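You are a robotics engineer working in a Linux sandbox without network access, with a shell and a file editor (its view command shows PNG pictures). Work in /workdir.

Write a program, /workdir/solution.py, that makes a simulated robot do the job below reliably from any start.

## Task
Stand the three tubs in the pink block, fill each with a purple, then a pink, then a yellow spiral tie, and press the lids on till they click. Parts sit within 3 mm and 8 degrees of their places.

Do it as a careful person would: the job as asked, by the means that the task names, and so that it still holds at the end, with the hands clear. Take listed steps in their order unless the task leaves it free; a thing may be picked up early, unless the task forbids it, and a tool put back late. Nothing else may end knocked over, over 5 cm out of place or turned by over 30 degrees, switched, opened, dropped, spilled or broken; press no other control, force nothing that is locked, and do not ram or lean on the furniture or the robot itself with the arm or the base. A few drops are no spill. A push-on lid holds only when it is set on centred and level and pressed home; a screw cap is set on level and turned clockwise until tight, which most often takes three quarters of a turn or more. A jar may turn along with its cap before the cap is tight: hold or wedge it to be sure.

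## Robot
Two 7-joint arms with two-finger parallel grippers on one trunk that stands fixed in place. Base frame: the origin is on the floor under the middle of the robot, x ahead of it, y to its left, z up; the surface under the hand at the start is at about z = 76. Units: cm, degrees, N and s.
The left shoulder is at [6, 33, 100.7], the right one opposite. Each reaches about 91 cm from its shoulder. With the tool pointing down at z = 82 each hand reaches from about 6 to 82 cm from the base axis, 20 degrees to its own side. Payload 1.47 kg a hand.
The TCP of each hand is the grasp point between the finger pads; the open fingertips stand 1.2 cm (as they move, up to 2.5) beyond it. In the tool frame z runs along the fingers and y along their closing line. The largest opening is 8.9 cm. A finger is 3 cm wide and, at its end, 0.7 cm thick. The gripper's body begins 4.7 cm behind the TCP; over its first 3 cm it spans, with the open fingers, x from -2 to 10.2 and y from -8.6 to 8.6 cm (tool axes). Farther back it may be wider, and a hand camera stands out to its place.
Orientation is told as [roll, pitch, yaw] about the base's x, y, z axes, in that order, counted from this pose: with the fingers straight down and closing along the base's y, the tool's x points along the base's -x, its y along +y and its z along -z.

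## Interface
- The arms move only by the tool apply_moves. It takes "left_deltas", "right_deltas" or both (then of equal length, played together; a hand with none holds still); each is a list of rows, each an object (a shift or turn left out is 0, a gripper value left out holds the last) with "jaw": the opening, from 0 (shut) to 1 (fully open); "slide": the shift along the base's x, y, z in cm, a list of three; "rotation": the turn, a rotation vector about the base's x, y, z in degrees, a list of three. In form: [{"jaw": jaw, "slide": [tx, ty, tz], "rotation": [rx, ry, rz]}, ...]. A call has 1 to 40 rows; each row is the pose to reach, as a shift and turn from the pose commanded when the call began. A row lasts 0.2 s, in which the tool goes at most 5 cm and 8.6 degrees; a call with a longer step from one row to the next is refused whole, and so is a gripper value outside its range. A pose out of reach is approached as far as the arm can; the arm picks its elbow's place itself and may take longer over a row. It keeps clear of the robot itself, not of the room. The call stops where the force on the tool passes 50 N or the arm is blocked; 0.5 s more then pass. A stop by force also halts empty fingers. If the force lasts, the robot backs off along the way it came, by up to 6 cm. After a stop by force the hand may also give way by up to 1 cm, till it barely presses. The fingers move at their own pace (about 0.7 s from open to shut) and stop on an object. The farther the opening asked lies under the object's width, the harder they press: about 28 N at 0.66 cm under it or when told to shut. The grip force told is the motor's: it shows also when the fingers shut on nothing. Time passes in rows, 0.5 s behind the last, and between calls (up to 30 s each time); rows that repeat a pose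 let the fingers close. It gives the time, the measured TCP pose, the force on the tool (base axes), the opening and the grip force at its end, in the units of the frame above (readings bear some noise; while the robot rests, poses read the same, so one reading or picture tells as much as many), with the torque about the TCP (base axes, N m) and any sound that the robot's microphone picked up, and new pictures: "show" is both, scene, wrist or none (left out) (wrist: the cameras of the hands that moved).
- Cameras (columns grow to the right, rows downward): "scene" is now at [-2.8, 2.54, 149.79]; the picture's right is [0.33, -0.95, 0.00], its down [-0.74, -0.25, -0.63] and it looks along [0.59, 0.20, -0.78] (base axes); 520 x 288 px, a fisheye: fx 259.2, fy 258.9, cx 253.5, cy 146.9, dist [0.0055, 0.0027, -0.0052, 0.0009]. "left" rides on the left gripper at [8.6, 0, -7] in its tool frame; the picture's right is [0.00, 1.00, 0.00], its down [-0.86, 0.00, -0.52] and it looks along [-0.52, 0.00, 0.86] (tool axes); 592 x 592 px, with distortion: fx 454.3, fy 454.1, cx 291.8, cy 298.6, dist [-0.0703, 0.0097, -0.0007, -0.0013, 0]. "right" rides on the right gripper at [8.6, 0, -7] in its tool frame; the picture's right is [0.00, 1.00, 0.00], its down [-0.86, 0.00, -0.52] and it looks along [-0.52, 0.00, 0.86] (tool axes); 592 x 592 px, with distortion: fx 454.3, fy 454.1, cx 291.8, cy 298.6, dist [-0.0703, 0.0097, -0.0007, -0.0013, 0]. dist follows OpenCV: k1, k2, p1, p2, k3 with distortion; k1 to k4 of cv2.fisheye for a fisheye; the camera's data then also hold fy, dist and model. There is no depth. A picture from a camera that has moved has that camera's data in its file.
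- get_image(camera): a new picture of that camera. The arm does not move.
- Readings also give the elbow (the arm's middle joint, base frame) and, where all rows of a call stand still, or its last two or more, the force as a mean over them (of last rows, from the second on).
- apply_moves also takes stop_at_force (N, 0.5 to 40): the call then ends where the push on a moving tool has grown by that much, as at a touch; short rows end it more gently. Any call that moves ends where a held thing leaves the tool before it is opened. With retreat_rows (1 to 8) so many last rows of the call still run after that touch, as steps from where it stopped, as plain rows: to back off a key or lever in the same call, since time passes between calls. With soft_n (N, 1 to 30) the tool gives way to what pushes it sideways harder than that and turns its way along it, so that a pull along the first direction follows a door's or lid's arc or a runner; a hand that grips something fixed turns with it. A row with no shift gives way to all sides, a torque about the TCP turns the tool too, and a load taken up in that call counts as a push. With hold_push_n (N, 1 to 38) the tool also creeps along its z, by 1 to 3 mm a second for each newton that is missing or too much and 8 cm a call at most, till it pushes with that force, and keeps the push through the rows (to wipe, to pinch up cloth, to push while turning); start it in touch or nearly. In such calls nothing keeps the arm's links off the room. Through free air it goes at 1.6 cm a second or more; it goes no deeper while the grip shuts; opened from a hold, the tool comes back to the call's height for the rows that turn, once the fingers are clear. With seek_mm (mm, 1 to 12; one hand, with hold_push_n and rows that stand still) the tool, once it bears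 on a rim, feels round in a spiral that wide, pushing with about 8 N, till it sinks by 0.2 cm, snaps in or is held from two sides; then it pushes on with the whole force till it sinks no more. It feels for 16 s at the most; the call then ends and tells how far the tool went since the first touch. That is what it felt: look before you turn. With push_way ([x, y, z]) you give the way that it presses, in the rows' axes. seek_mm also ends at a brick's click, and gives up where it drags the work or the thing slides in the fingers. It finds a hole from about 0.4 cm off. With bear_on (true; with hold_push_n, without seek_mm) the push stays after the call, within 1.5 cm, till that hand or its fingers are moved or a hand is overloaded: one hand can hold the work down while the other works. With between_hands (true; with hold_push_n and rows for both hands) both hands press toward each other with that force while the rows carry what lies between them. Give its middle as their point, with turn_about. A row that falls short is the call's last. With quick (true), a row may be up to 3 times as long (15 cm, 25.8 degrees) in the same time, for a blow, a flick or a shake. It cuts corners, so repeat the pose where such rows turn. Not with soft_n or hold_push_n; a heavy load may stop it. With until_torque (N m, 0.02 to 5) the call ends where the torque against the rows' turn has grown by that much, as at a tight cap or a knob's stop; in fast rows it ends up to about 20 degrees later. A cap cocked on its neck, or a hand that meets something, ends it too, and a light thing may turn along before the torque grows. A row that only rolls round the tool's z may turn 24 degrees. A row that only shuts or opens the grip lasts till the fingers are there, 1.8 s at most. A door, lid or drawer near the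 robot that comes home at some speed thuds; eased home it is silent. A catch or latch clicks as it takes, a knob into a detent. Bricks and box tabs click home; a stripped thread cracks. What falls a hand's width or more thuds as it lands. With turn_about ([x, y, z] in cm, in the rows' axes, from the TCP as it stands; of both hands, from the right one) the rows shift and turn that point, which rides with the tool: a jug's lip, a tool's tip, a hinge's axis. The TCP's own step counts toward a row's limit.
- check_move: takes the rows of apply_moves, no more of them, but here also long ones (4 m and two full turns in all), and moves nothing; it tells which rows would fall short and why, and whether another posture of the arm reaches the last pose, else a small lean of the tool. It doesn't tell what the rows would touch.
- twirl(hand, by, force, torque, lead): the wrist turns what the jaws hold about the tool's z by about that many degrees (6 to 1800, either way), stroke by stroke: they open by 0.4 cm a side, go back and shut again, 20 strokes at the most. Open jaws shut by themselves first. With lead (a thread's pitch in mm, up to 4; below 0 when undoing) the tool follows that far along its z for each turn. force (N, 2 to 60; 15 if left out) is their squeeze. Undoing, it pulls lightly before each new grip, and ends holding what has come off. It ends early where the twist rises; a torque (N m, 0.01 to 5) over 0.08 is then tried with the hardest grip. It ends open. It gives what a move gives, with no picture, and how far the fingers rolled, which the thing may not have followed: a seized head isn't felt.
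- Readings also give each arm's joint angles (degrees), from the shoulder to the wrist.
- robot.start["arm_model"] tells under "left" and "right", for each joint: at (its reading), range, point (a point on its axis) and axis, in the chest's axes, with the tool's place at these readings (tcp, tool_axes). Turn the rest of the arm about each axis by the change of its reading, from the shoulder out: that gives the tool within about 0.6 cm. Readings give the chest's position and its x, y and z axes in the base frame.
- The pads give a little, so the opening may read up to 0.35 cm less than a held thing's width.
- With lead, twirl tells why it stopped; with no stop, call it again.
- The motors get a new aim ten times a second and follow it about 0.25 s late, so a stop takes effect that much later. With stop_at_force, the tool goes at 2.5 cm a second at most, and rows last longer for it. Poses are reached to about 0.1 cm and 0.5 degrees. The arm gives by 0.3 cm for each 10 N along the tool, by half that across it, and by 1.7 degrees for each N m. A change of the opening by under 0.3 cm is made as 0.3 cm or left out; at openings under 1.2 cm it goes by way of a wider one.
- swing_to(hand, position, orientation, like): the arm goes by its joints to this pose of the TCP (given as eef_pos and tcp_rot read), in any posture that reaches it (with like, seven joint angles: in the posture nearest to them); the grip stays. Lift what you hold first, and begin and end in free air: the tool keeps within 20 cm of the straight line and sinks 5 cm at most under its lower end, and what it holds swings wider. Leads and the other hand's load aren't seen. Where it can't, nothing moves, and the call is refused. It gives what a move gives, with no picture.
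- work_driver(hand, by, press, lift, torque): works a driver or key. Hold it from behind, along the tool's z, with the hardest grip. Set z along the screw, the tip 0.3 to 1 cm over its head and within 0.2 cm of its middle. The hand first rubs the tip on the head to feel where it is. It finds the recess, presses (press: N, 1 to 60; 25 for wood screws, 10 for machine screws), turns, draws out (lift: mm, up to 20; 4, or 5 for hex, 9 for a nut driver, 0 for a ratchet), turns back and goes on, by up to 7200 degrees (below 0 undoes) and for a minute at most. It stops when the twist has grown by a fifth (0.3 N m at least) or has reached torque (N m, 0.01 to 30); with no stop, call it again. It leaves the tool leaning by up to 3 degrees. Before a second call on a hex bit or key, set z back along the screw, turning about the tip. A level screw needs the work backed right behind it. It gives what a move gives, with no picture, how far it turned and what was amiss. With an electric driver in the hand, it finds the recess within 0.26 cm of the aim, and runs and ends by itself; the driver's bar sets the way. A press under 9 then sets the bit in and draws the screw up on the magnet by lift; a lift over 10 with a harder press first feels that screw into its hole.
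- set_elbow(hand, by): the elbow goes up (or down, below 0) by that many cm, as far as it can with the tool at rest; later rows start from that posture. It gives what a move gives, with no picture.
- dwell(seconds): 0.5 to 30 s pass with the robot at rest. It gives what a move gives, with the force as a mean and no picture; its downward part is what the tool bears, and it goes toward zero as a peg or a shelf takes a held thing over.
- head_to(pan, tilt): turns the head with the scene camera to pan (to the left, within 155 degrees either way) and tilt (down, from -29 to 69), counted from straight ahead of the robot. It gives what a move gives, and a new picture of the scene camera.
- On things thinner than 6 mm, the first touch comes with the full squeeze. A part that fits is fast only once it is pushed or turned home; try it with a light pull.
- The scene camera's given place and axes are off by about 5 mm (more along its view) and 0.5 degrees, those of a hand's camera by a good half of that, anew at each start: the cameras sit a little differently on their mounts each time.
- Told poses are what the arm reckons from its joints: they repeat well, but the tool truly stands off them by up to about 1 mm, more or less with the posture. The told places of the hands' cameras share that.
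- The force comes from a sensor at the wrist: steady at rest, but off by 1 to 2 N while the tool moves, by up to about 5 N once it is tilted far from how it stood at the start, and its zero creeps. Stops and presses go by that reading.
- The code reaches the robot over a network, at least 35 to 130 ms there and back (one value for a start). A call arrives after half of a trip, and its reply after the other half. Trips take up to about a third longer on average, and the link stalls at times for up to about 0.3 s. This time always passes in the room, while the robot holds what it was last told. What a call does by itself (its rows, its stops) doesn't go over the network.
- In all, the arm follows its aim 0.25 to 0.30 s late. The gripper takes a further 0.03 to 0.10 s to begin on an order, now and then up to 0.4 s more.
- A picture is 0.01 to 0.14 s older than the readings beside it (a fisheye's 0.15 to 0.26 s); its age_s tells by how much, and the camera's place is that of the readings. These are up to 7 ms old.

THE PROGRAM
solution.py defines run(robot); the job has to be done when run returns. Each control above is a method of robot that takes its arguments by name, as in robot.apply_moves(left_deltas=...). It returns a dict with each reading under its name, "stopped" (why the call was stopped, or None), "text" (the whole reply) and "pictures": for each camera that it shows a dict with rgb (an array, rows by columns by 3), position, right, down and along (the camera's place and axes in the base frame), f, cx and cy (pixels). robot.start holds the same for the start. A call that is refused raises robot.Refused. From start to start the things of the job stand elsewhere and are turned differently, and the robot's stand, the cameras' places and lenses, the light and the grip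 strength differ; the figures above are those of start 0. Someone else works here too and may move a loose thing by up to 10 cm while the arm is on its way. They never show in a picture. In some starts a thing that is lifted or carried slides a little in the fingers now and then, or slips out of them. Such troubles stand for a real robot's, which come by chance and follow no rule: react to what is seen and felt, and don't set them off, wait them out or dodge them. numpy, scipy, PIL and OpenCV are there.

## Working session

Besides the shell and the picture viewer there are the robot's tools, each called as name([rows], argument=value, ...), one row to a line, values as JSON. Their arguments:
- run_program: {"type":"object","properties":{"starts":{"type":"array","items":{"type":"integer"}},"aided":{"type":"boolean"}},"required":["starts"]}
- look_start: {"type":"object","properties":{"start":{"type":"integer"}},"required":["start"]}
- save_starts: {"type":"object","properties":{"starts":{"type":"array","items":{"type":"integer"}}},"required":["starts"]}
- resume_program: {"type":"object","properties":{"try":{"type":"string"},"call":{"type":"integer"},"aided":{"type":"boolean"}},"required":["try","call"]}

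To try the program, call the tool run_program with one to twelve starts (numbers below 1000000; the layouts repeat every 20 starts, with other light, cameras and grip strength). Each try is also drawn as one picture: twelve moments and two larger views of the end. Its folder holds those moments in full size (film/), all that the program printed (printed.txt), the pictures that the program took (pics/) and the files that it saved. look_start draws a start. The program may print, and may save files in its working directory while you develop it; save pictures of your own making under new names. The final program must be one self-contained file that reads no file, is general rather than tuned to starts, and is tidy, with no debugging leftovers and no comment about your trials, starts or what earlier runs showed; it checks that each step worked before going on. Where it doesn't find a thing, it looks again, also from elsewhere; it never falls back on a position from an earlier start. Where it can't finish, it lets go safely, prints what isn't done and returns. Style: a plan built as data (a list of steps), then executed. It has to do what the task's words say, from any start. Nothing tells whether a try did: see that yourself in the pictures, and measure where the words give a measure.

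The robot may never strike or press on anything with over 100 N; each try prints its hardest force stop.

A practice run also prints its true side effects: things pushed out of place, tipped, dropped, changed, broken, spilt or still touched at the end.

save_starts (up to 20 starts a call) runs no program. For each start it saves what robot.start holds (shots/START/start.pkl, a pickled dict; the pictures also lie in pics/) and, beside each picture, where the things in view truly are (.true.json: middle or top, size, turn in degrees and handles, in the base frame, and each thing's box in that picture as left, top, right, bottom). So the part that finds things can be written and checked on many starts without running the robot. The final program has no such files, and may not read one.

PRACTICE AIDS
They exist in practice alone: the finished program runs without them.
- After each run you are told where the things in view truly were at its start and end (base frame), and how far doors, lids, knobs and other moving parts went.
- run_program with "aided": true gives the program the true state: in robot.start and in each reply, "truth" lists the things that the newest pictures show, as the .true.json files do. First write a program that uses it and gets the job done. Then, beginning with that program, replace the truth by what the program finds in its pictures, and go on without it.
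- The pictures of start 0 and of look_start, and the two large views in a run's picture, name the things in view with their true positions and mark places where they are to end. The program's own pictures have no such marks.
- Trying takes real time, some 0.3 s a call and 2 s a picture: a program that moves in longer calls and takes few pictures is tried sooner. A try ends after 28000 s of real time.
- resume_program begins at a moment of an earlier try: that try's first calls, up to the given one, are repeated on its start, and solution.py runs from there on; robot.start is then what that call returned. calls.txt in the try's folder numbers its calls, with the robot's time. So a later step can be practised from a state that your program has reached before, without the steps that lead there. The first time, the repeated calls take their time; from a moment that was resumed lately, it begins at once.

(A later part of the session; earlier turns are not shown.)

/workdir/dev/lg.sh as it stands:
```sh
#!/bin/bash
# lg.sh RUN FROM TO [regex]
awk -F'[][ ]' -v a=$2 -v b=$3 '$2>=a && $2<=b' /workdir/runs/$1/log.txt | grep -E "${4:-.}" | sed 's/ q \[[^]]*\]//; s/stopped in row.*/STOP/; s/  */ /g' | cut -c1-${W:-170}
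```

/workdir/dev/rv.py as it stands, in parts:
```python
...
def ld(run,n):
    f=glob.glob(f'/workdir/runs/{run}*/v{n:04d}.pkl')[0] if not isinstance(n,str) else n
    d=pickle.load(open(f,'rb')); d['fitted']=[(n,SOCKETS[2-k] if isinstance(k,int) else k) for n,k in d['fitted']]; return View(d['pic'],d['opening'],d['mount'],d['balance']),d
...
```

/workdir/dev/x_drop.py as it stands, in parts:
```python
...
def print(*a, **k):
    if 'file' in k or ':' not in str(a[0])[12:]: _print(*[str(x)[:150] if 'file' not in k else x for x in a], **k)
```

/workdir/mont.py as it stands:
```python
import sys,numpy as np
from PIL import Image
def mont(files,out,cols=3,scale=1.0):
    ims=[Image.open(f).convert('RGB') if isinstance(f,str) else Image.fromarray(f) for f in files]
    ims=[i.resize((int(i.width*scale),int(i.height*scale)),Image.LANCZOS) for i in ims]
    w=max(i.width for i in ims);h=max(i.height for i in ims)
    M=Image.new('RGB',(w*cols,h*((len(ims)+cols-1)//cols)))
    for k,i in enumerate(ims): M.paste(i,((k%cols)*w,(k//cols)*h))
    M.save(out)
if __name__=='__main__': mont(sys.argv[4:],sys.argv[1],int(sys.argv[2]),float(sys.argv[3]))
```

```bash
cd /workdir && cat runs/022_start216/printed.txt | cut -c1-160 | head -30; W=200 dev/lg.sh 022_start216 0 600 '>>|!!|DROP|stray|rolling|upside' | head -120
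```

```text
Not done: stand a tub in the right socket
[0 0] >> survey ()
[18 24.5] >> put_in ( tub right)
[19 24.5] >> pick ( <tub [45.07 5.84 77.8 ] s0.67 t0.0 err[-0.13 0.04 0. ] ttilt 0> [45.07 5.84 80.06 0. 0. 35.19])
[26 44.7] >> line_up ( right 78.20)
[28 48.8] DROP tub ('tub', 'right') [52.8 10.9 83.6]
[28 48.8] !! line_up it slipped out of the fingers
[28 48.8] !! put_in it slipped out of the fingers
[28 48.8] >> recover ()
[31 51.4] >> put_in ( tub right)
[31 51.4] >> look_down ( [54.04 10.95 96. 0. 0. -2.66])
[36 54.4] spot_stray -> <tub [59.96 22.4 79.02] s0.32 t58.8 ?>
[36 54.4] >> salvage ( <tub [59.96 22.4 79.02] s0.32 t58.8 ?>)
[40 71.4] >> look_down ( [44.04 11.12 96. 0. 0. -2.66])
[45 75.0] spot_stray -> <tub [51.15 19.12 79.53] s0.31 t56.6 ?>
[45 75.0] >> salvage ( <tub [51.15 19.12 79.53] s0.31 t56.6 ?>)
[49 90.7] >> look_down ( [48.78 -3.96 96. 0. 0. -2.66])
[54 94.6] spot_stray -> None
[54 94.6] >> look_down ( [49.29 26.04 96. 0. 0. -2.66])
[59 104.5] spot_stray -> <tub [59.88 21.77 79.12] s0.38 t51.3 ?>
[59 104.5] >> salvage ( <tub [59.88 21.77 79.12] s0.38 t51.3 ?>)
[63 119.7] >> look_down ( [34.04 11.29 96. 0. 0. -2.66])
[68 124.5] spot_stray -> None
[68 124.5] >> survey ()
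[87 154.4] >> pick ( <tub [38.11 21.14 77.8 ] s0.69 t0.0 err[-0.09 0.04 0. ] ttilt 0> [38.11 21.14 80.06 0. 0. -2.29])
[94 170.7] >> line_up ( right 78.20)
[98 178.3] !! line_up the block is no longer where it was seen
[98 178.3] !! put_in the block is no longer where it was seen
[98 178.3] >> recover ()
[101 182.0] >> set_down ()
[106 192.9] >> put_in ( tub right)
[106 192.9] >> look_down ( [49.65 10.97 96. 0. 0. 27.22])
[111 195.9] spot_stray -> <tub [49.53 10.98 77.8 ] s0.67 t0.0 err[-0.07 -0.02 0. ] ttilt 0>
[113 208.4] upside_down -> False
[113 208.4] >> survey ()
[132 231.5] >> pick ( <tub [49.44 11.06 77.8 ] s0.66 t0.0 err[-0.16 0.06 0. ] ttilt 0> [49.44 11.06 80.06 0. 0. 27.2 ])
[139 250.6] >> line_up ( right 78.20)
[141 253.8] !! line_up it sits askew in the fingers
[141 253.8] !! put_in it sits askew in the fingers
[141 253.8] >> recover ()
[144 257.2] >> set_down ()
[149 268.0] >> put_in ( tub right)
[149 268.0] >> look_down ( [53.48 10.15 96. 0. 0. 24.29])
[154 271.0] spot_stray -> <tub [53.13 10.05 77.8 ] s0.68 t0.0 err[-0.07 0.05 0. ] ttilt 0>
[156 281.7] upside_down -> False
[156 281.7] >> survey ()
[173 303.3] >> pick ( <tub [53.13 10.04 77.8 ] s0.60 t0.0 err[-0.07 0.04 0. ] ttilt 0> [53.13 10.04 80.06 0. 0. 24.03])
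[180 322.9] >> line_up ( right 78.20)
[182 325.8] !! line_up the block is no longer where it was seen
[182 325.8] !! put_in the block is no longer where it was seen
[182 325.8] >> recover ()
[185 330.0] >> set_down ()
[190 342.3] >> put_in ( tub right)
[190 342.3] >> look_down ( [55.42 8.81 96. 0. 0. 15.92])
[195 345.3] spot_stray -> <tub [55.3 8.73 77.8 ] s0.64 t0.0 err[-0.1 0.03 0. ] ttilt 0>
[197 356.2] upside_down -> False
[197 356.2] >> survey ()
[212 375.2] >> pick ( <tub [55.04 8.75 77.8 ] s0.67 t0.0 err[-0.06 -0.05 0. ] ttilt 0> [55.04 8.75 80.06 0. 0. 15.68])
[219 393.6] >> line_up ( right 78.20)
[221 396.8] !! line_up the block is no longer where it was seen
[221 396.8] !! put_in the block is no longer where it was seen
[221 396.8] >> recover ()
[224 400.2] >> set_down ()
[229 411.9] >> put_in ( tub right)
[229 411.9] >> look_down ( [53.34 11.47 96. 0. 0. 17.53])
[234 415.0] spot_stray -> <tub [53.07 11.41 77.8 ] s0.70 t0.0 err[-0.13 0.01 0. ] ttilt 0>
[236 426.5] upside_down -> False
[236 426.5] >> survey ()
[253 448.1] >> pick ( <tub [52.96 11.46 77.8 ] s0.64 t0.0 err[-0.14 0.06 0. ] ttilt 0> [52.96 11.46 80.06 0. 0. 17.36])
[260 467.8] >> set_down ()
[265 476.9] !! put_in it is out of reach
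[265 476.9] >> recover ()
[268 479.3] >> put_in ( tub right)
[268 479.3] >> look_down ( [54.69 10.08 96. 0. 0. 16.78])
[273 482.6] spot_stray -> None
[273 482.6] >> look_down ( [45.06 7.39 96. 0. 0. 16.78])
[278 492.2] spot_stray -> None
[278 492.2] >> look_down ( [53.91 -5.72 96. 0. 0. 16.78])
[283 501.7] spot_stray -> None
[283 501.7] >> look_down ( [45.84 23.18 96. 0. 0. 16.78])
[288 511.1] spot_stray -> None
[288 511.1] >> look_down ( [35.43 4.69 96. 0. 0. 16.78])
[293 521.4] spot_stray -> <tub [34.72 3.4 80.1 ] s0.24 t29.7 ?>
[293 521.4] >> salvage ( <tub [34.72 3.4 80.1 ] s0.24 t29.7 ?>)
[297 536.3] >> survey ()
[314 558.9] >> pick ( <tub [54.49 10.09 77.8 ] s0.63 t0.0 err[-0.11 -0.01 0. ] ttilt 0> [54.49 10.09 80.06 0. 0. 16.71])
[321 577.3] >> set_down ()
[326 586.3] !! put_in it is out of reach
[326 586.3] >> recover ()
[329 589.4] >> put_in ( tub right)
[329 589.4] >> look_down ( [53.27 11.56 96. 0. 0. 13.59])
[334 592.6] spot_stray -> None
[334 592.6] >> look_down ( [43.64 8.86 96. 0. 0. 13.59])
[339 602.5] spot_stray -> None
[339 602.5] >> look_down ( [52.5 -4.24 96. 0. 0. 13.59])
[344 612.4] spot_stray -> None
[344 612.4] >> look_down ( [44.41 24.65 96. 0. 0. 13.59])
[349 621.5] spot_stray -> None
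[349 621.5] >> look_down ( [34.01 6.16 96. 0. 0. 13.59])
[354 631.0] spot_stray -> None
[354 631.0] >> survey ()
[369 654.6] >> pick ( <tub [53.15 11.54 77.8 ] s0.63 t0.0 err[-0.05 0.04 0. ] ttilt 0> [53.15 11.54 80.06 0. 0. 17.53])
[376 671.0] >> set_down ()
[381 679.9] !! put_in it is out of reach
[381 679.9] >> recover ()
[384 682.2] >> put_in ( tub middle)
[384 682.2] >> look_down ( [53.32 11.49 96. 0. 0. 17.55])
[389 685.3] spot_stray -> None
[389 685.3] >> look_down ( [43.69 8.79 96. 0. 0. 17.55])
[394 694.2] spot_stray -> None
[394 694.2] >> look_down ( [52.55 -4.3 96. 0. 0. 17.55])
[399 703.4] spot_stray -> None
[399 703.4] >> look_down ( [44.46 24.59 96. 0. 0. 17.55])
[404 713.1] spot_stray -> None
[404 713.1] >> look_down ( [34.06 6.1 96. 0. 0. 17.55])
[409 723.3] spot_stray -> None
[409 723.3] >> survey ()
[428 753.0] >> pick ( <tub [53.13 11.51 77.8 ] s0.63 t0.0 err[-0.07 0.01 0. ] ttilt 0> [53.13 11.51 80.06 0. 0. 17.48])
[435 771.0] >> line_up ( middle 78.20)
[437 775.4] DROP tub ('tub', 'middle') [67.5 20.8 83.6]
[437 775.4] !! line_up it slipped out of the fingers
```

```bash
cd /workdir && W=200 dev/lg.sh 022_start220 0 600 '>>|!!|DROP|stray|rolling|upside' | head -80
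```

```text
[0 0] >> survey ()
[16 19.8] >> put_in ( tub right)
[17 19.8] >> pick ( <tub [49.02 11.54 77.8 ] s0.69 t0.0 err[ 0.12 -0.06 0. ] ttilt 0> [49.02 11.54 80.06 0. 0. 15.49])
[24 40.0] >> line_up ( right 78.20)
[26 43.8] DROP tub ('tub', 'right') [58. 11.3 83.6]
[26 43.8] !! line_up it slipped out of the fingers
[26 43.8] !! put_in it slipped out of the fingers
[26 43.8] >> recover ()
[29 46.4] >> put_in ( tub right)
[29 46.4] >> look_down ( [59.25 11.29 96. 0. 0. -0.18])
[34 49.5] spot_stray -> <tub [64.43 16.94 80.18] s0.36 t59.7 ?>
[34 49.5] >> salvage ( <tub [64.43 16.94 80.18] s0.36 t59.7 ?>)
[38 64.7] >> look_down ( [49.26 11.58 96. 0. 0. -0.18])
[43 68.3] spot_stray -> <tub [59.09 11.29 79.08] s0.33 t21.7 err[ 0.29 -0.01 -0.02] ttilt 22>
[45 77.8] >> salvage ( <tub [59.19 11.29 79.48] s1.00 t0.0 err[ 0.39 -0.01 0.38] ttilt 22>)
[49 88.3] >> set_down ()
[54 97.2] !! salvage it lay askew
[54 97.2] !! put_in it lay askew
[54 97.2] >> recover ()
[57 99.7] >> put_in ( tub right)
[57 99.7] >> look_down ( [47.05 9.81 96. 0. 0. -3.46])
[62 103.1] spot_stray -> <tub [46.19 10.16 77.8 ] s0.67 t0.0 err[ 0.09 -0.04 0. ] ttilt 0>
[64 113.6] upside_down -> False
[65 113.6] >> pick ( <tub [46.19 10.16 77.8 ] s0.67 t0.0 err[ 0.09 -0.04 0. ] ttilt 0> [46.19 10.16 80.06 0. 0. -3.61])
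[72 123.9] >> line_up ( right 78.20)
[80 136.4] >> put_in ( tub middle)
[81 136.4] >> pick ( <tub [50.82 18.95 77.8 ] s0.55 t0.0 err[0.22 0.05 0. ] ttilt 0> [50.82 18.95 80.06 0. 0. -3.4 ])
[88 147.5] >> line_up ( middle 78.20)
[90 150.7] DROP tub ('tub', 'middle') [53.3 19. 83.6]
[90 150.7] !! line_up it slipped out of the fingers
[90 150.7] !! put_in it slipped out of the fingers
[90 150.7] >> recover ()
[93 153.2] >> put_in ( tub middle)
[93 153.2] >> look_down ( [57.46 19.01 96. 0. 0. -1.28])
[98 156.3] spot_stray -> <tub [52.9 18.55 77.8 ] s0.67 t0.0 err[0.1 0.05 0. ] ttilt 0>
[100 167.5] upside_down -> False
[101 167.5] >> pick ( <tub [52.9 18.55 77.8 ] s0.67 t0.0 err[0.1 0.05 0. ] ttilt 0> [52.9 18.55 80.06 0. 0. -3.13])
[108 178.5] >> line_up ( middle 78.20)
[116 191.3] >> put_in ( tub left)
[117 191.3] >> pick ( <tub [47.09 29.48 77.8 ] s0.68 t0.0 err[ 0.09 -0.02 0. ] ttilt 0> [47.09 29.48 80.06 0. 0. 9.1 ])
[124 203.0] >> line_up ( left 78.20)
[126 206.9] DROP tub ('tub', 'left') [56.3 27.4 83.6]
[126 206.9] !! line_up it slipped out of the fingers
[126 206.9] !! put_in it slipped out of the fingers
[126 206.9] >> recover ()
[129 209.3] >> put_in ( tub left)
[129 209.3] >> look_down ( [59.66 26.85 96. 0. 0. 7.46])
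[134 212.4] spot_stray -> <tub [65.86 19.34 78.96] s0.30 t57.2 ?>
[134 212.4] >> salvage ( <tub [65.86 19.34 78.96] s0.30 t57.2 ?>)
[138 228.8] >> look_down ( [49.67 27.14 96. 0. 0. 7.46])
[143 232.3] spot_stray -> None
[143 232.3] >> look_down ( [54.23 12. 96. 0. 0. 7.46])
[148 242.5] spot_stray -> <tub [65.23 19.85 79.02] s0.34 t51.7 ?>
[148 242.5] >> salvage ( <tub [65.23 19.85 79.02] s0.34 t51.7 ?>)
[152 258.0] >> look_down ( [55.1 41.99 96. 0. 0. 7.46])
[157 261.9] spot_stray -> None
[157 261.9] >> look_down ( [39.67 27.43 96. 0. 0. 7.46])
[162 271.5] spot_stray -> None
[162 271.5] >> survey ()
[180 301.9] !! choose none is in sight
[180 301.9] !! put_in none is in sight
[180 301.9] >> recover ()
[183 309.7] >> put_in ( tub left)
[183 309.7] >> look_down ( [ 26. 23. 105. 0. 0. 20.])
[188 313.3] spot_stray -> <tub [33.17 20.64 78.95] s0.25 t33.3 ?>
[188 313.3] >> salvage ( <tub [33.17 20.64 78.95] s0.25 t33.3 ?>)
[192 329.2] >> look_down ( [ 16. 23.31 105. 0. 0. 20. ])
[196 332.7] !! look_down the left hand fell short
[196 332.7] !! put_in the left hand fell short
[196 332.7] >> recover ()
[199 334.6] >> put_in ( tub left)
[199 334.6] >> look_down ( [ 13.3 25.03 104.98 0. 0. 20. ])
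[200 334.6] >> look_down ( [ 3.31 25.35 104.98 0. 0. 20. ])
[201 334.6] >> look_down ( [ 7.82 10.2 104.98 0. 0. 20. ])
[206 338.4] spot_stray -> None
[206 338.4] >> look_down ( [ 8.78 40.18 104.98 0. 0. 20. ])
[207 338.4] >> look_down ( [ -6.69 25.67 104.98 0. 0. 20. ])
[212 348.6] spot_stray -> None
[212 348.6] >> survey ()
[213 358.1] !! survey the left hand fell short
```

```bash
cd /workdir && W=190 dev/lg.sh 022_start216 24 145 'mv|note_block|DROP|locate_held' | head -110
```

```text
[24 41.8] mv l 8 [45.3, 5.9, 80.03] [-0.1, 0.1, 35.0] F [0.0, 0.0, 0.4] o 5.89 0.0 
[25 43.6] mv l 2 [45.3, 5.9, 80.03] [-0.1, 0.1, 35.0] F [0.1, 0.1, 0.3] o 4.64 14.2 
[26 44.7] mv l 2 [45.26, 5.91, 81.59] [-0.1, 0.1, 35.0] F [0.2, 0.0, 0.1] o 4.64 13.7 
[27 47.8] mv l 8 [54.08, 10.96, 83.57] [-0.2, 0.1, -2.8] F [0.5, 0.1, 0.1] o 5.57 0.0 
[28 48.8] mv l 1 [54.08, 10.96, 83.57] [-0.2, 0.1, -2.8] F [0.5, 0.2, 0.1] o 4.29 0.1 
[28 48.8] DROP tub ('tub', 'right') [52.8 10.9 83.6]
[29 50.1] mv l 3 [54.05, 11.01, 87.97] [-0.2, 0.1, -2.8] F [0.1, 0.1, 0.0] o 4.24 0.1 
[30 51.4] mv l 3 [54.01, 10.94, 96.08] [-0.1, -0.2, -2.8] F [0.1, 0.0, 0.1] o 8.88 0.2 
[31 51.4] note_block -> <block [54.18 18.73 78.02] -1.0 s0.32>
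[33 53.0] mv l 2 [51.9, 7.55, 96.0] [-0.1, -0.1, -2.9] F [0.2, 0.1, 0.1] o 8.88 0.1 
[35 54.4] mv l 3 [52.19, 14.57, 95.96] [-0.1, -0.1, -2.8] F [0.4, -0.2, 0.1] o 8.88 0.0 
[37 64.7] mv l 5 [60.48, 22.47, 85.33] [0.1, 0.1, 2.8] F [0.4, 0.0, -0.1] o 6.69 0.0 
[38 68.7] mv l 17 [60.5, 22.4, 80.37] [0.1, 0.1, 2.8] F [0.2, 0.0, 0.2] o 6.69 0.0 
[39 70.2] mv l 2 [60.5, 22.4, 80.38] [0.1, 0.1, 2.8] F [0.3, 0.0, 0.1] o 4.16 0.1 
[40 71.4] mv l 2 [60.5, 22.4, 80.38] [0.1, 0.1, 2.8] F [0.2, -0.1, 0.2] o 5.89 0.1 
[42 73.6] mv l 7 [41.9, 7.73, 95.95] [-0.2, 0.0, -2.8] F [0.4, -0.2, 0.1] o 8.88 0.0 
[44 75.0] mv l 3 [42.22, 14.75, 95.99] [-0.2, 0.0, -2.7] F [0.2, 0.0, -0.2] o 8.88 0.0 
[46 83.9] mv l 4 [51.15, 19.15, 85.84] [0.0, 0.3, 0.9] F [0.1, -0.1, 0.2] o 6.69 0.1 
[47 87.9] mv l 17 [51.14, 19.15, 80.87] [0.0, 0.2, 0.9] F [0.4, -0.2, 0.0] o 6.69 0.0 
[48 89.4] mv l 2 [51.14, 19.15, 80.88] [0.0, 0.2, 0.9] F [0.5, -0.3, 0.3] o 4.16 0.1 
[49 90.7] mv l 2 [51.14, 19.14, 80.89] [0.0, 0.2, 0.9] F [0.3, -0.3, 0.1] o 5.89 0.0 
[51 93.0] mv l 8 [46.62, -7.44, 95.98] [-0.2, -0.2, -2.8] F [0.4, -0.1, 0.2] o 8.88 0.0 
[53 94.6] mv l 3 [46.93, -0.34, 96.04] [-0.2, -0.2, -2.7] F [0.3, -0.1, -0.2] o 8.88 0.0 
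[56 103.1] mv l 6 [47.13, 22.56, 95.99] [-0.2, -0.2, -2.8] F [0.1, -0.1, 0.3] o 8.88 0.0 
[58 104.5] mv l 3 [47.46, 29.6, 96.01] [-0.2, -0.1, -2.7] F [0.3, -0.3, -0.1] o 8.88 0.0 
[60 113.0] mv l 5 [59.87, 21.7, 85.42] [0.2, -0.1, 2.2] F [0.2, -0.1, 0.1] o 6.69 0.1 
[61 117.0] mv l 17 [59.92, 21.7, 80.47] [0.2, -0.1, 2.2] F [0.6, -0.3, 0.3] o 6.69 0.0 
[62 118.5] mv l 2 [59.91, 21.7, 80.45] [0.2, -0.1, 2.2] F [0.2, -0.2, 0.2] o 4.16 0.2 
[63 119.7] mv l 2 [59.91, 21.7, 80.45] [0.2, -0.1, 2.2] F [0.3, -0.1, 0.1] o 5.89 0.1 
[65 122.3] mv l 9 [31.87, 7.87, 95.95] [0.0, -0.1, -2.6] F [0.7, -0.1, 0.1] o 8.88 0.1 
[67 124.5] mv l 3 [32.18, 14.92, 95.99] [-0.1, 0.0, -2.6] F [0.5, -0.4, 0.1] o 8.88 0.0 
[69 133.9] mv l 9 [31.97, 52.02, 111.98] [-0.2, 0.0, 55.0] F [0.5, -0.1, 0.3] o 8.88 0.2 
[70 134.8] mv r 1 [31.96, -50.02, 112.01] [0.2, 0.0, -55.1] F [0.1, 0.1, 0.0] o 8.88 0.1 
[71 136.1] mv r 0 [32.0, -50.0, 112.03] [0.1, -0.1, -55.0] F [-0.3, 0.3, -0.1] o 8.88 0.0 
[72 138.7] mv r 9 [50.01, -20.97, 102.99] [-0.2, 0.1, -20.0] F [-0.1, -0.1, 0.0] o 8.88 0.0 
[74 140.7] mv r 6 [28.02, -21.0, 106.93] [-0.1, 0.1, -20.0] F [-0.2, 0.1, -0.4] o 8.88 0.0 
[76 143.7] mv r 7 [32.02, -49.92, 112.01] [0.0, 0.0, -55.0] F [0.0, 0.0, -0.2] o 8.88 0.3 
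[77 144.6] mv l 1 [31.99, 52.0, 112.01] [-0.1, -0.1, 54.9] F [0.5, 0.0, -0.3] o 8.88 0.1 
[78 145.7] mv l 0 [32.01, 52.03, 112.01] [-0.1, 0.0, 54.9] F [0.3, -0.1, 0.0] o 8.88 0.0 
[79 147.0] mv l 3 [33.96, 54.99, 107.01] [0.0, 0.1, 59.8] F [0.2, -0.2, 0.0] o 8.88 0.1 
[81 149.6] mv l 5 [50.97, 49.1, 103.02] [-0.2, 0.1, 44.9] F [0.3, -0.2, 0.1] o 8.88 0.0 
[83 152.6] mv l 7 [44.01, 24.98, 106.03] [0.1, -0.3, 20.1] F [0.3, -0.1, 0.0] o 8.88 0.1 
[85 154.4] mv l 5 [26.02, 23.04, 104.98] [0.1, -0.1, 20.1] F [0.6, -0.2, 0.1] o 8.88 0.0 
[86 154.4] note_block -> <block [54.19 18.72 77.97] -0.9 s0.45>
[88 161.9] mv l 6 [38.16, 21.24, 88.05] [-0.1, 0.2, -2.3] F [0.0, -0.5, 0.3] o 5.89 0.1 
[90 165.7] mv l 13 [38.27, 21.19, 82.83] [-0.1, 0.1, -2.2] F [0.3, -0.2, 0.2] o 5.89 0.0 
[92 168.3] mv l 8 [38.28, 21.19, 80.02] [-0.1, 0.1, -2.2] F [0.1, -0.3, 0.2] o 5.89 0.0 
[93 169.6] mv l 2 [38.28, 21.19, 80.02] [-0.1, 0.1, -2.2] F [0.1, -0.2, 0.2] o 4.61 11.3 
[94 170.7] mv l 2 [38.31, 21.19, 81.54] [-0.1, 0.1, -2.2] F [0.4, -0.2, -0.1] o 4.61 11.2 
[95 174.2] mv l 11 [54.06, 11.01, 83.59] [0.0, -0.3, -2.7] F [0.2, -0.1, 0.1] o 4.61 11.1 
[96 174.2] locate_held -> <tub [54.01 11.01 81.38] s0.57 t0.8 err[ 0.01 0.01 -0.02] ttilt 0>
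[96 174.2] note_block -> <block [56.52 18.01 78.04] 11.4 s0.13>
[97 178.3] mv l 13 [58.21, 10.37, 82.26] [0.0, -0.1, -2.7] F [0.3, -0.1, 0.0] o 4.61 11.0 
[98 178.3] locate_held -> <tub [58.13 10.38 80.05] s0.62 t0.8 err[ 0.03 -0.02 0.05] ttilt 0>
[98 178.3] note_block -> None
[99 180.8] mv l 4 [58.12, 10.37, 88.0] [0.0, 0.0, -2.7] F [0.2, -0.2, -0.2] o 4.61 11.0 
[100 182.0] mv l 3 [58.19, 10.35, 96.05] [0.0, -0.1, -2.7] F [0.2, 0.0, -0.1] o 4.61 11.0 
[101 182.0] note_block -> <block [59.1 17.34 78.02] 25.7 s0.32>
[102 186.2] mv l 11 [49.69, 11.01, 83.05] [0.1, 0.1, 27.0] F [0.4, -0.1, 0.1] o 4.61 10.7 
[103 189.3] mv l 14 [49.72, 11.02, 80.06] [0.0, 0.0, 27.0] F [0.5, 0.0, 0.5] o 4.61 10.8 STOP
[104 190.2] mv l 1 [49.68, 11.0, 80.13] [0.1, 0.1, 27.0] F [0.3, -0.1, 0.0] o 4.61 11.2 
[105 191.5] mv l 2 [49.69, 11.0, 80.13] [0.1, 0.1, 27.0] F [0.4, -0.1, 0.0] o 5.76 0.1 
[106 192.9] mv l 4 [49.6, 11.01, 85.01] [0.0, 0.0, 27.5] F [0.1, -0.3, -0.1] o 5.76 0.0 
[108 194.5] mv l 4 [49.42, 6.95, 96.01] [-0.1, 0.0, 27.5] F [0.1, 0.0, 0.0] o 8.83 0.1 
[110 195.9] mv l 3 [46.19, 13.11, 95.99] [-0.1, 0.0, 27.5] F [0.3, -0.4, 0.1] o 8.83 0.0 
[112 205.6] mv l 4 [49.46, 10.97, 83.94] [0.1, 0.1, 27.4] F [0.4, 0.0, 0.1] o 0.0 23.0 
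[113 208.4] mv l 11 [49.49, 10.99, 81.46] [0.1, 0.1, 27.5] F [0.3, -0.2, 0.3] o 0.0 23.2 
[114 211.4] mv l 12 [31.96, 51.91, 111.96] [-0.4, 0.2, 55.2] F [0.7, -0.6, 0.4] o 0.0 23.1 
[115 213.1] mv r 1 [32.02, -50.04, 111.97] [0.0, 0.0, -55.0] F [-0.1, 0.4, 0.4] o 8.88 0.0 
[116 214.2] mv r 0 [32.03, -50.02, 111.98] [0.0, 0.0, -55.0] F [0.0, 0.5, 0.4] o 8.88 0.0 
[117 217.2] mv r 11 [51.98, -6.99, 105.01] [-0.1, -0.2, -0.1] F [-0.2, 0.2, 0.7] o 8.88 0.1 
[119 219.2] mv r 6 [29.97, -7.02, 108.99] [0.1, 0.0, 0.0] F [0.2, 0.3, 0.7] o 8.88 0.1 
[121 222.0] mv r 9 [31.94, -50.06, 112.0] [-0.1, -0.1, -55.0] F [-0.2, 0.4, 0.6] o 8.88 0.1 
[122 222.9] mv l 1 [31.93, 51.97, 111.91] [-0.2, 0.1, 55.3] F [0.4, -0.3, 0.0] o 0.0 22.9 
[123 223.9] mv l 0 [32.01, 52.01, 112.0] [-0.2, 0.1, 55.3] F [0.7, -0.2, 0.0] o 0.0 22.7 
[124 225.6] mv l 4 [36.03, 40.98, 108.98] [0.2, -0.1, 39.9] F [0.4, -0.1, 0.5] o 8.88 0.1 
[126 227.5] mv l 5 [53.05, 35.0, 104.97] [0.1, -0.1, 25.0] F [0.5, -0.4, 0.2] o 8.88 0.0 
[128 229.7] mv l 7 [45.96, 11.01, 108.03] [-0.1, -0.1, 0.2] F [0.6, -0.3, 0.0] o 8.88 0.1 
[130 231.5] mv l 5 [28.01, 9.09, 106.95] [-0.1, 0.1, 0.0] F [0.2, -0.3, 0.3] o 8.88 0.1 
[131 231.5] note_block -> <block [59.09 17.35 78.01] 25.6 s0.45>
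[133 241.8] mv l 7 [49.46, 11.08, 88.0] [-0.1, -0.1, 27.1] F [0.3, -0.2, 0.2] o 5.89 0.1 
[135 245.6] mv l 13 [49.64, 11.05, 82.84] [-0.1, -0.1, 27.1] F [0.4, -0.2, 0.2] o 5.89 0.0 
[137 248.3] mv l 8 [49.67, 11.1, 80.05] [-0.1, -0.1, 27.1] F [0.1, 0.0, 0.2] o 5.89 0.0 
[138 249.6] mv l 2 [49.67, 11.1, 80.06] [-0.1, -0.1, 27.1] F [0.1, -0.1, 0.2] o 4.61 11.1 
[139 250.6] mv l 2 [49.66, 11.09, 81.5] [-0.1, -0.1, 27.1] F [0.2, -0.2, 0.1] o 4.61 11.3 
[140 253.8] mv l 9 [62.5, 10.36, 83.59] [0.0, 0.1, 24.2] F [-0.6, -0.4, 0.3] o 4.61 11.1 
[141 253.8] locate_held -> <tub [62.37 10.34 81.31] s0.56 t5.0 err[0.07 0.04 0.01] ttilt 6>
[142 255.9] mv l 3 [62.5, 10.35, 87.99] [0.0, 0.0, 24.2] F [0.1, 0.0, 0.0] o 4.61 11.0 
[143 257.2] mv l 3 [62.52, 10.32, 96.06] [-0.1, 0.0, 24.2] F [0.2, -0.3, 0.2] o 4.61 10.6 
[144 257.2] note_block -> <block [62.93 19.42 78.02] 22.6 s0.35>
[145 261.4] mv l 11 [53.54, 10.18, 83.06] [0.0, 0.0, 24.2] F [0.2, -0.1, 0.1] o 4.61 10.5 
```

View /workdir/runs/022_start216/film.png

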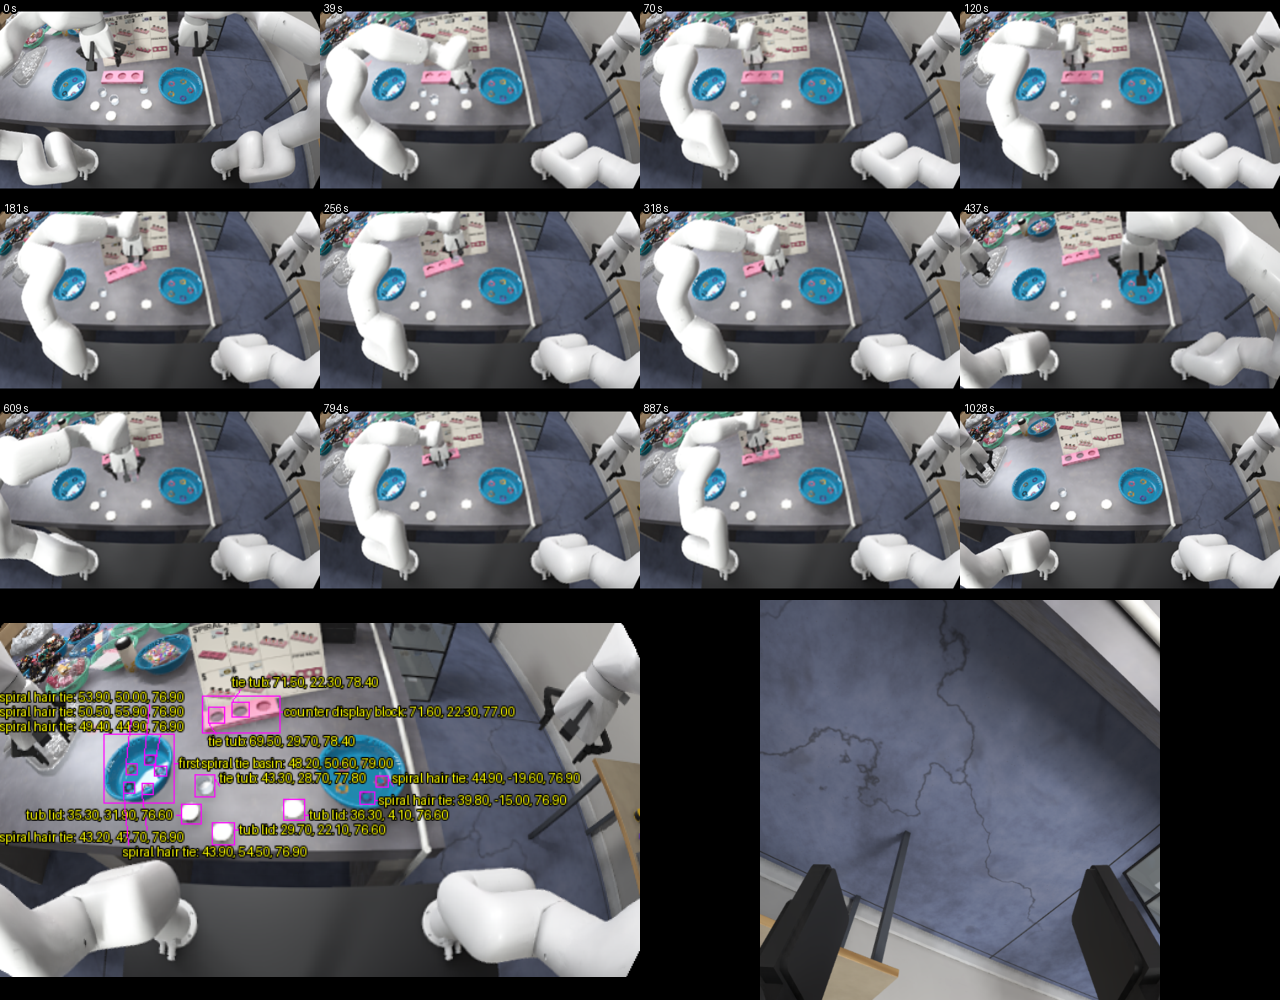

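```bash
cd /workdir && cat dev/rv.py; ls runs/022_start216/*.pkl | head -20; W=190 dev/lg.sh 022_start220 180 310 'mv|check|>>|!!' | grep -B6 -A3 -E 'STOP' | head -70
```

```text
import sys; sys.path.insert(0,'/workdir')
from lib import *
import pickle,glob
np.set_printoptions(precision=2,suppress=True,linewidth=170)
def ld(run,n):
    f=glob.glob(f'/workdir/runs/{run}*/v{n:04d}.pkl')[0] if not isinstance(n,str) else n
    d=pickle.load(open(f,'rb')); d['fitted']=[(n,SOCKETS[2-k] if isinstance(k,int) else k) for n,k in d['fitted']]; return View(d['pic'],d['opening'],d['mount'],d['balance']),d
def draw(im,v,pts,c=(0,255,0),S=1):
    for p in v.project(pts): cv2.circle(im,(int(round((p[0]+.5)*S*16-8)),int(round((p[1]+.5)*S*16-8))),16,c,-1,cv2.LINE_AA,4)
def show(run,ns,out='/tmp/m.png',cols=3,scale=0.75):
    from mont import mont
    ims=[]
    for n in ns:
        im=ld(run,n)[1]['pic']['rgb'].copy(); cv2.putText(im,str(n),(5,25),0,0.9,(255,255,0),2); ims.append(im)
    mont(ims,out,cols,scale)
if __name__=='__main__':
    ns=[int(a) for a in sys.argv[2:]]; show(sys.argv[1],ns,cols=min(len(ns),3) if len(ns)<7 else 4,scale=0.75 if len(ns)<7 else 0.55)
runs/022_start216/v0005.pkl
runs/022_start216/v0007.pkl
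runs/022_start216/v0012.pkl
runs/022_start216/v0014.pkl
runs/022_start216/v0016.pkl
runs/022_start216/v0018.pkl
runs/022_start216/v0021.pkl
runs/022_start216/v0023.pkl
runs/022_start216/v0031.pkl
runs/022_start216/v0034.pkl
runs/022_start216/v0036.pkl
runs/022_start216/v0043.pkl
runs/022_start216/v0045.pkl
runs/022_start216/v0052.pkl
runs/022_start216/v0054.pkl
runs/022_start216/v0057.pkl
runs/022_start216/v0059.pkl
runs/022_start216/v0066.pkl
runs/022_start216/v0068.pkl
runs/022_start216/v0073.pkl
[267 455.3] mv l 1 [-6.13, 46.25, 98.98] [-0.1, -0.2, 35.9] F [-0.5, 0.4, -0.1] o 6.69 0.1 
[268 456.2] mv l 1 [-6.14, 46.26, 98.98] [0.1, 0.2, 35.9] F [-0.3, 0.3, -0.1] o 6.69 0.1 
[269 457.5] mv l 2 [-6.13, 46.25, 98.98] [0.1, 0.2, 35.9] F [-0.4, 0.3, -0.1] o 8.89 0.1 
[270 457.5] >> put_in ( tub left)
[270 457.5] >> look_down ( [-6.13 46.24 98.96 0. 0. 36. ])
[271 457.5] check every row is in reach
[272 458.5] mv l 2 [-6.13, 46.25, 98.98] [0.0, 0.3, 35.9] F [-0.7, 0.3, -0.3] o 8.89 0.0 STOP
[272 458.5] !! look_down STOP
[272 458.5] !! put_in STOP
[272 458.5] >> recover ()
[273 459.4] mv l 1 [-6.13, 46.25, 98.98] [0.1, 0.2, 35.9] F [-0.5, 0.3, 0.1] o 8.89 0.1 
[274 460.2] mv l 1 [-6.14, 46.25, 98.99] [0.0, 0.2, 35.8] F [-1.2, 0.4, -0.1] o 8.89 0.0 
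[275 461.3] mv l 2 [-6.14, 46.25, 98.99] [0.0, 0.2, 35.9] F [-1.2, 0.4, -0.3] o 8.89 0.0 
[277 462.8] mv l 9 [-7.35, 46.2, 99.86] [-0.4, 0.3, 31.5] F [-3.7, 2.2, 2.2] o 8.84 0.0 STOP
[277 462.8] >> recover ()
[278 463.6] mv l 1 [-7.4, 46.16, 99.85] [-0.3, 0.7, 32.1] F [-5.5, 0.2, 1.4] o 8.89 0.0 
[279 464.5] mv l 1 [-7.44, 46.18, 99.84] [-0.1, 0.2, 32.2] F [-5.5, 0.2, 1.0] o 8.89 0.0 
[280 466.5] mv l 2 [-7.53, 46.17, 99.85] [-0.1, 0.2, 32.1] F [-2.3, 0.6, -0.5] o 8.89 0.0 
[282 467.6] mv l 9 [-6.24, 46.84, 100.8] [0.5, 0.9, 31.1] F [-1.9, 1.0, 1.6] o 8.47 1.7 STOP
[282 467.6] >> recover ()
[283 468.5] mv l 1 [-6.24, 46.82, 100.85] [0.7, 0.8, 31.4] F [-3.6, 1.7, 1.3] o 8.32 0.0 
[284 469.3] mv l 1 [-6.33, 46.76, 100.81] [0.5, 0.1, 31.5] F [-4.9, 1.4, 0.9] o 8.32 0.0 
[285 471.5] mv l 2 [-6.41, 46.9, 100.76] [0.6, -0.1, 31.1] F [-3.8, 3.9, -1.9] o 8.8 0.1 
[287 473.3] mv l 9 [-6.55, 47.1, 101.17] [-0.2, 0.4, 30.6] F [-3.1, 6.0, 2.7] o 8.76 0.0 STOP
[287 473.3] >> recover ()
[288 474.1] mv l 1 [-6.52, 47.09, 101.16] [-0.1, 0.5, 30.6] F [-2.6, 6.0, 3.1] o 8.76 0.1 
[289 475.0] mv l 1 [-6.56, 47.09, 101.21] [0.0, -0.1, 30.6] F [-3.4, 4.6, 4.4] o 8.76 0.2 
```

```bash
cd /workdir && python3 - <<'E'
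import sys; sys.path.insert(0,'dev')
from rv import *
from mont import mont
ims=[]
for r,n in (('022_start216',34),('022_start216',36),('022_start216',43),('022_start220',132),('022_start220',134),('022_start220',141)):
    im=ld(r,n)[1]['pic']['rgb'].copy(); cv2.putText(im,r[-3:]+':'+str(n),(5,25),0,0.9,(255,255,0),2); ims.append(im)
mont(ims,'/tmp/m.png',3,0.8)
E
```

```text
(no output)
```

View /tmp/m.png

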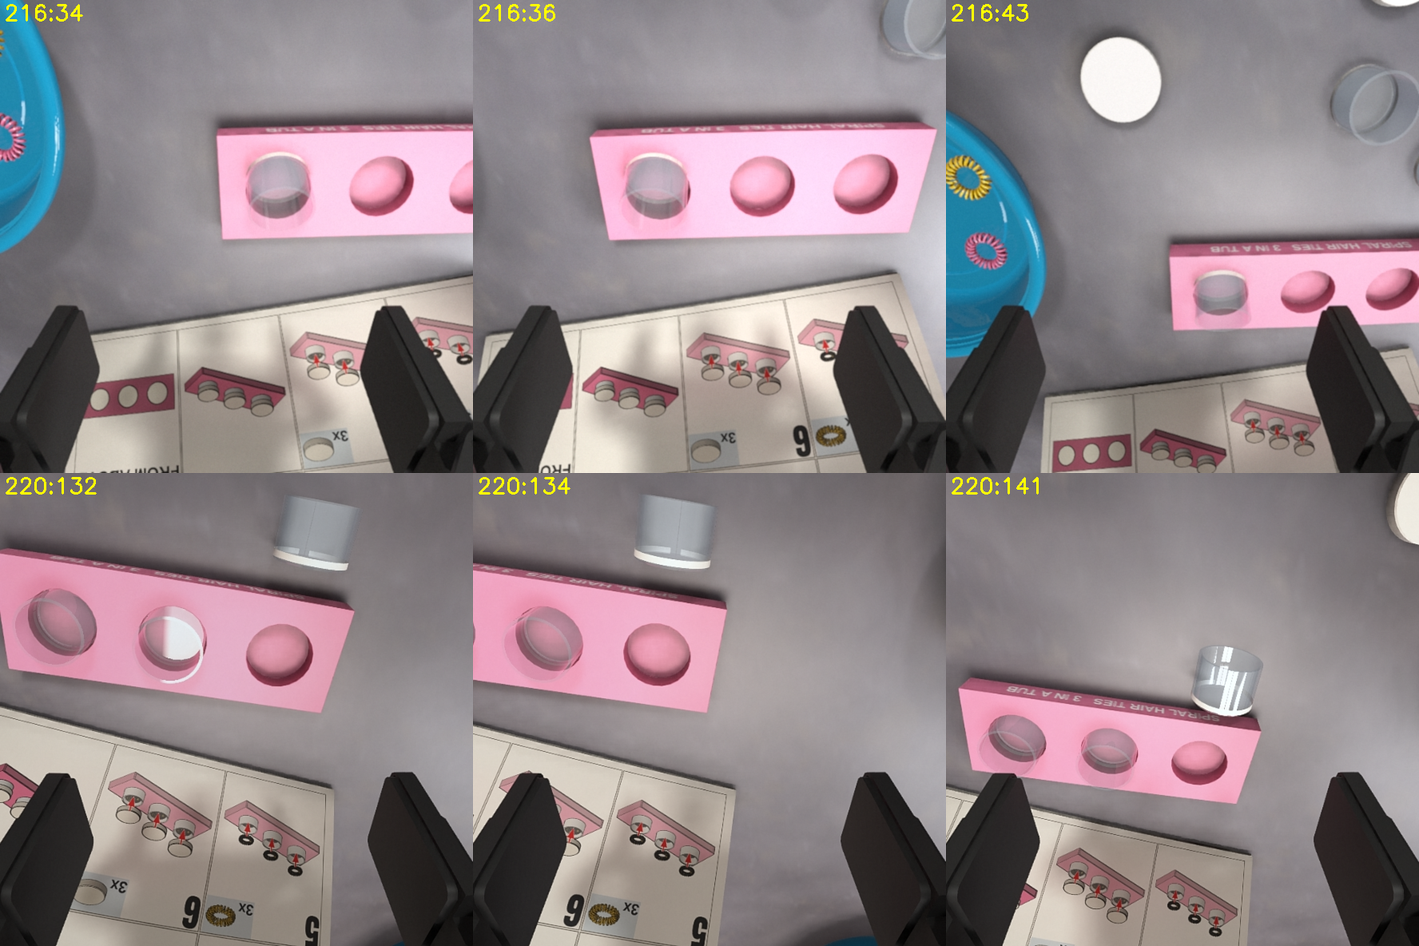

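```bash
cd /workdir && ls dev; python3 - <<'E'
import sys; sys.path.insert(0,'dev')
from rv import *
for r,n in (('022_start216',34),('022_start220',132),('022_start220',141)):
    v,d=ld(r,n)
    print([ {k:t[k] for k in t if k not in('box',)} for t in d['truth'] if t['name']=='tie tub'])
E
```

```text
F.pkl
F2.pkl
cal1.pkl
cal1.py
cal2.py
cal3.py
drops.py
ed.py
insp.py
lg.sh
parts.py
plan.py
rel.py
rv.py
slides.py
solution_run017.py
t_detect.py
t_survey.py
tieoff.py
tumble.py
tumble2.py
v1.py
v2.py
v3.py
v4.py
x_drop.py
x_pull.py
x_roll.py
x_tubs.py
[{'name': 'tie tub', 'centre': [43.3, 28.7, 77.8], 'size': [4.7, 4.6, 3.6], 'yaw': -83.0, 'tilt': 0, 'foot_top_z': [76.0, 79.6]}, {'name': 'tie tub', 'centre': [38.2, 21.1, 77.8], 'size': [4.7, 4.6, 3.6], 'yaw': 124.0, 'tilt': 0, 'foot_top_z': [76.0, 79.6]}, {'name': 'tie tub', 'centre': [53.9, 10.9, 79.1], 'size': [4.7, 4.6, 3.6], 'yaw': 1.0, 'tilt': 22, 'foot_top_z': [76.5, 81.6]}]
[{'name': 'tie tub', 'centre': [51.2, 27.5, 78.4], 'size': [4.7, 4.6, 3.6], 'yaw': 89.0, 'tilt': 90, 'foot_top_z': [75.8, 80.9]}, {'name': 'tie tub', 'centre': [59.3, 19.1, 78.4], 'size': [4.7, 4.6, 3.6], 'yaw': -88.0, 'tilt': 0, 'foot_top_z': [76.6, 80.2]}, {'name': 'tie tub', 'centre': [59.1, 11.3, 78.4], 'size': [4.7, 4.6, 3.6], 'yaw': -106.0, 'tilt': 0, 'foot_top_z': [76.6, 80.2]}]
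[{'name': 'tie tub', 'centre': [51.2, 27.5, 78.4], 'size': [4.7, 4.6, 3.6], 'yaw': 89.0, 'tilt': 90, 'foot_top_z': [75.8, 80.9]}, {'name': 'tie tub', 'centre': [59.3, 19.1, 78.4], 'size': [4.7, 4.6, 3.6], 'yaw': -88.0, 'tilt': 0, 'foot_top_z': [76.6, 80.2]}, {'name': 'tie tub', 'centre': [59.1, 11.3, 78.4], 'size': [4.7, 4.6, 3.6], 'yaw': -106.0, 'tilt': 0, 'foot_top_z': [76.6, 80.2]}]
```

```bash
cd /workdir && for r in 215 217 218 219; do echo == $r; W=150 dev/lg.sh 022_start$r 0 600 'DROP|stray|roll_over|upside|survey|!! put_in'; done
```

```text
== 215
[0 0] >> survey ()
[28 43.8] DROP tub ('tub', 'right') [50.6 5.4 83.6]
[28 43.8] !! put_in it slipped out of the fingers
[36 49.3] spot_stray -> <tub [45.89 3.65 78.35] s0.31 t90.0 err[-0.01 -0.45 -0.05] ttilt 90>
[40 66.8] >> roll_over ( (2.35))
[55 93.4] !! put_in it lay askew
[63 98.5] spot_stray -> <tub [42.26 5.95 77.8 ] s0.61 t0.0 err[-0.04 -0.05 0. ] ttilt 0>
[65 108.8] upside_down -> False
[91 147.3] DROP tub ('tub', 'middle') [49.9 13.7 83.6]
[91 147.3] !! put_in it slipped out of the fingers
[99 152.6] spot_stray -> <tub [48.47 13.38 79.8 ] s0.62 t0.0 err[-0.13 -0.02 0. ] ttilt 0>
[101 163.3] upside_down -> False
[127 200.9] DROP tub ('tub', 'left') [45.3 20.8 83.6]
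[127 200.9] !! put_in it slipped out of the fingers
[135 206.3] spot_stray -> <tub [58.14 12.34 79.02] s0.32 t59.2 ?>
[144 227.0] spot_stray -> <tub [46.73 19.31 79.99] s0.29 t56.5 ?>
[154 247.1] spot_stray -> <tub [58.1 12.06 79.15] s0.35 t51.6 ?>
[163 266.3] spot_stray -> <tub [47.38 43.49 80.77] s0.27 t54.7 ?>
[172 290.5] spot_stray -> None
[172 290.5] >> survey ()
[193 328.1] !! put_in it is no longer where it was seen
[201 333.7] spot_stray -> <tub [43.07 18.56 77.8 ] s0.35 t0.0 err[-0.63 -0.24 -0.9 ] ttilt 32>
[203 343.4] upside_down -> True
[207 353.1] >> roll_over ( (1.80 2.35))
[216 369.2] !! roll_over it slipped out of the fingers
[216 369.2] !! put_in it slipped out of the fingers
[226 378.0] spot_stray -> <tub [42.73 12.96 77.8 ] s0.71 t0.0 err[-0.07 -0.04 0. ] ttilt 0>
[228 389.1] upside_down -> False
== 217
[0 0] >> survey ()
[28 48.0] DROP tub ('tub', 'right') [56.4 5.9 83.6]
[28 48.0] !! put_in it slipped out of the fingers
[36 54.5] spot_stray -> None
[48 75.9] spot_stray -> <tub [54.02 9.04 79.1 ] s0.30 t56.8 ?>
[57 93.8] spot_stray -> <tub [57.15 1.42 77.8 ] s0.60 t0.0 err[-0.05 -0.18 0. ] ttilt 0>
[59 104.6] upside_down -> False
[62 107.3] !! put_in it is no longer where it was seen
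[91 149.7] DROP tub ('tub', 'middle') [54.8 18. 83.6]
[91 149.7] !! put_in it slipped out of the fingers
[99 155.2] spot_stray -> None
[110 182.3] !! put_in it lay askew
[118 188.9] spot_stray -> <tub [44.32 14.51 77.8 ] s0.70 t0.0 err[-0.08 -0.19 0. ] ttilt 0>
[120 200.4] upside_down -> False
[146 239.9] DROP tub ('tub', 'left') [54.2 30.3 83.6]
[146 239.9] !! put_in it slipped out of the fingers
[154 245.3] spot_stray -> None
[165 266.8] spot_stray -> <tub [52.31 24.3 79.01] s0.29 t57.0 ?>
[174 286.2] spot_stray -> None
[179 295.7] spot_stray -> <tub [54.07 32.67 78.74] s0.37 t30.0 err[-0.13 -0.13 0.14] ttilt 31>
[188 323.4] !! put_in it lay askew
[198 330.8] spot_stray -> <tub [43.61 14.59 77.8 ] s0.67 t0.0 err[-0.09 -0.11 0. ] ttilt 0>
[200 343.0] upside_down -> False
== 218
[0 0] >> survey ()
[28 44.1] DROP tub ('tub', 'right') [48.5 13.4 83.6]
[28 44.1] !! put_in it slipped out of the fingers
[36 49.4] spot_stray -> <tub [47.47 13.49 79.8 ] s0.66 t0.0 err[-0.03 0.09 0. ] ttilt 0>
[38 60.5] upside_down -> False
[64 99.7] DROP tub ('tub', 'middle') [44.3 26.3 83.6]
[64 99.7] !! put_in it slipped out of the fingers
[72 105.1] spot_stray -> <tub [43.76 27.11 77.8 ] s0.71 t0.0 err[-0.04 0.11 0. ] ttilt 0>
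[74 115.5] upside_down -> False
[102 162.2] DROP tub ('tub', 'left') [ 51. 32.7 102.6]
[102 162.2] !! put_in it slipped out of the fingers
[110 168.2] spot_stray -> <tub [50.82 32.06 79.8 ] s0.67 t0.0 err[0.02 0.06 0. ] ttilt 0>
[112 179.3] upside_down -> False
== 219
[0 0] >> survey ()
[28 46.1] DROP tub ('tub', 'right') [47.2 5.5 83.6]
[28 46.1] !! put_in it slipped out of the fingers
[36 51.7] spot_stray -> <tub [44.24 5.4 77.8 ] s0.78 t0.0 err[-0.06 -0. 0. ] ttilt 0>
[38 62.9] upside_down -> False
[66 102.4] DROP tub ('tub', 'middle') [48.4 13.6 83.6]
[66 102.4] !! put_in it slipped out of the fingers
[74 107.7] spot_stray -> <tub [43.04 12.67 78.35] s0.35 t90.0 err[ 0.04 -0.23 -0.05] ttilt 90>
[78 124.5] >> roll_over ( (2.35))
[93 153.5] !! put_in it lay askew
[103 160.7] spot_stray -> <tub [40.48 10.52 77.8 ] s0.77 t0.0 err[0.08 0.02 0. ] ttilt 0>
[105 171.9] upside_down -> False
[108 175.2] !! put_in it is no longer where it was seen
[137 218.6] DROP tub ('tub', 'left') [45.5 21.2 83.6]
[137 218.6] !! put_in it slipped out of the fingers
[145 224.0] spot_stray -> <tub [43.85 21.33 78.88] s0.45 t33.4 err[-0.05 0.03 0.18] ttilt 34>
[154 248.7] !! put_in it lay askew
[162 253.9] spot_stray -> <tub [41.89 10.67 77.8 ] s0.73 t0.0 err[-0.01 0.07 0. ] ttilt 0>
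[164 265.5] upside_down -> False
```

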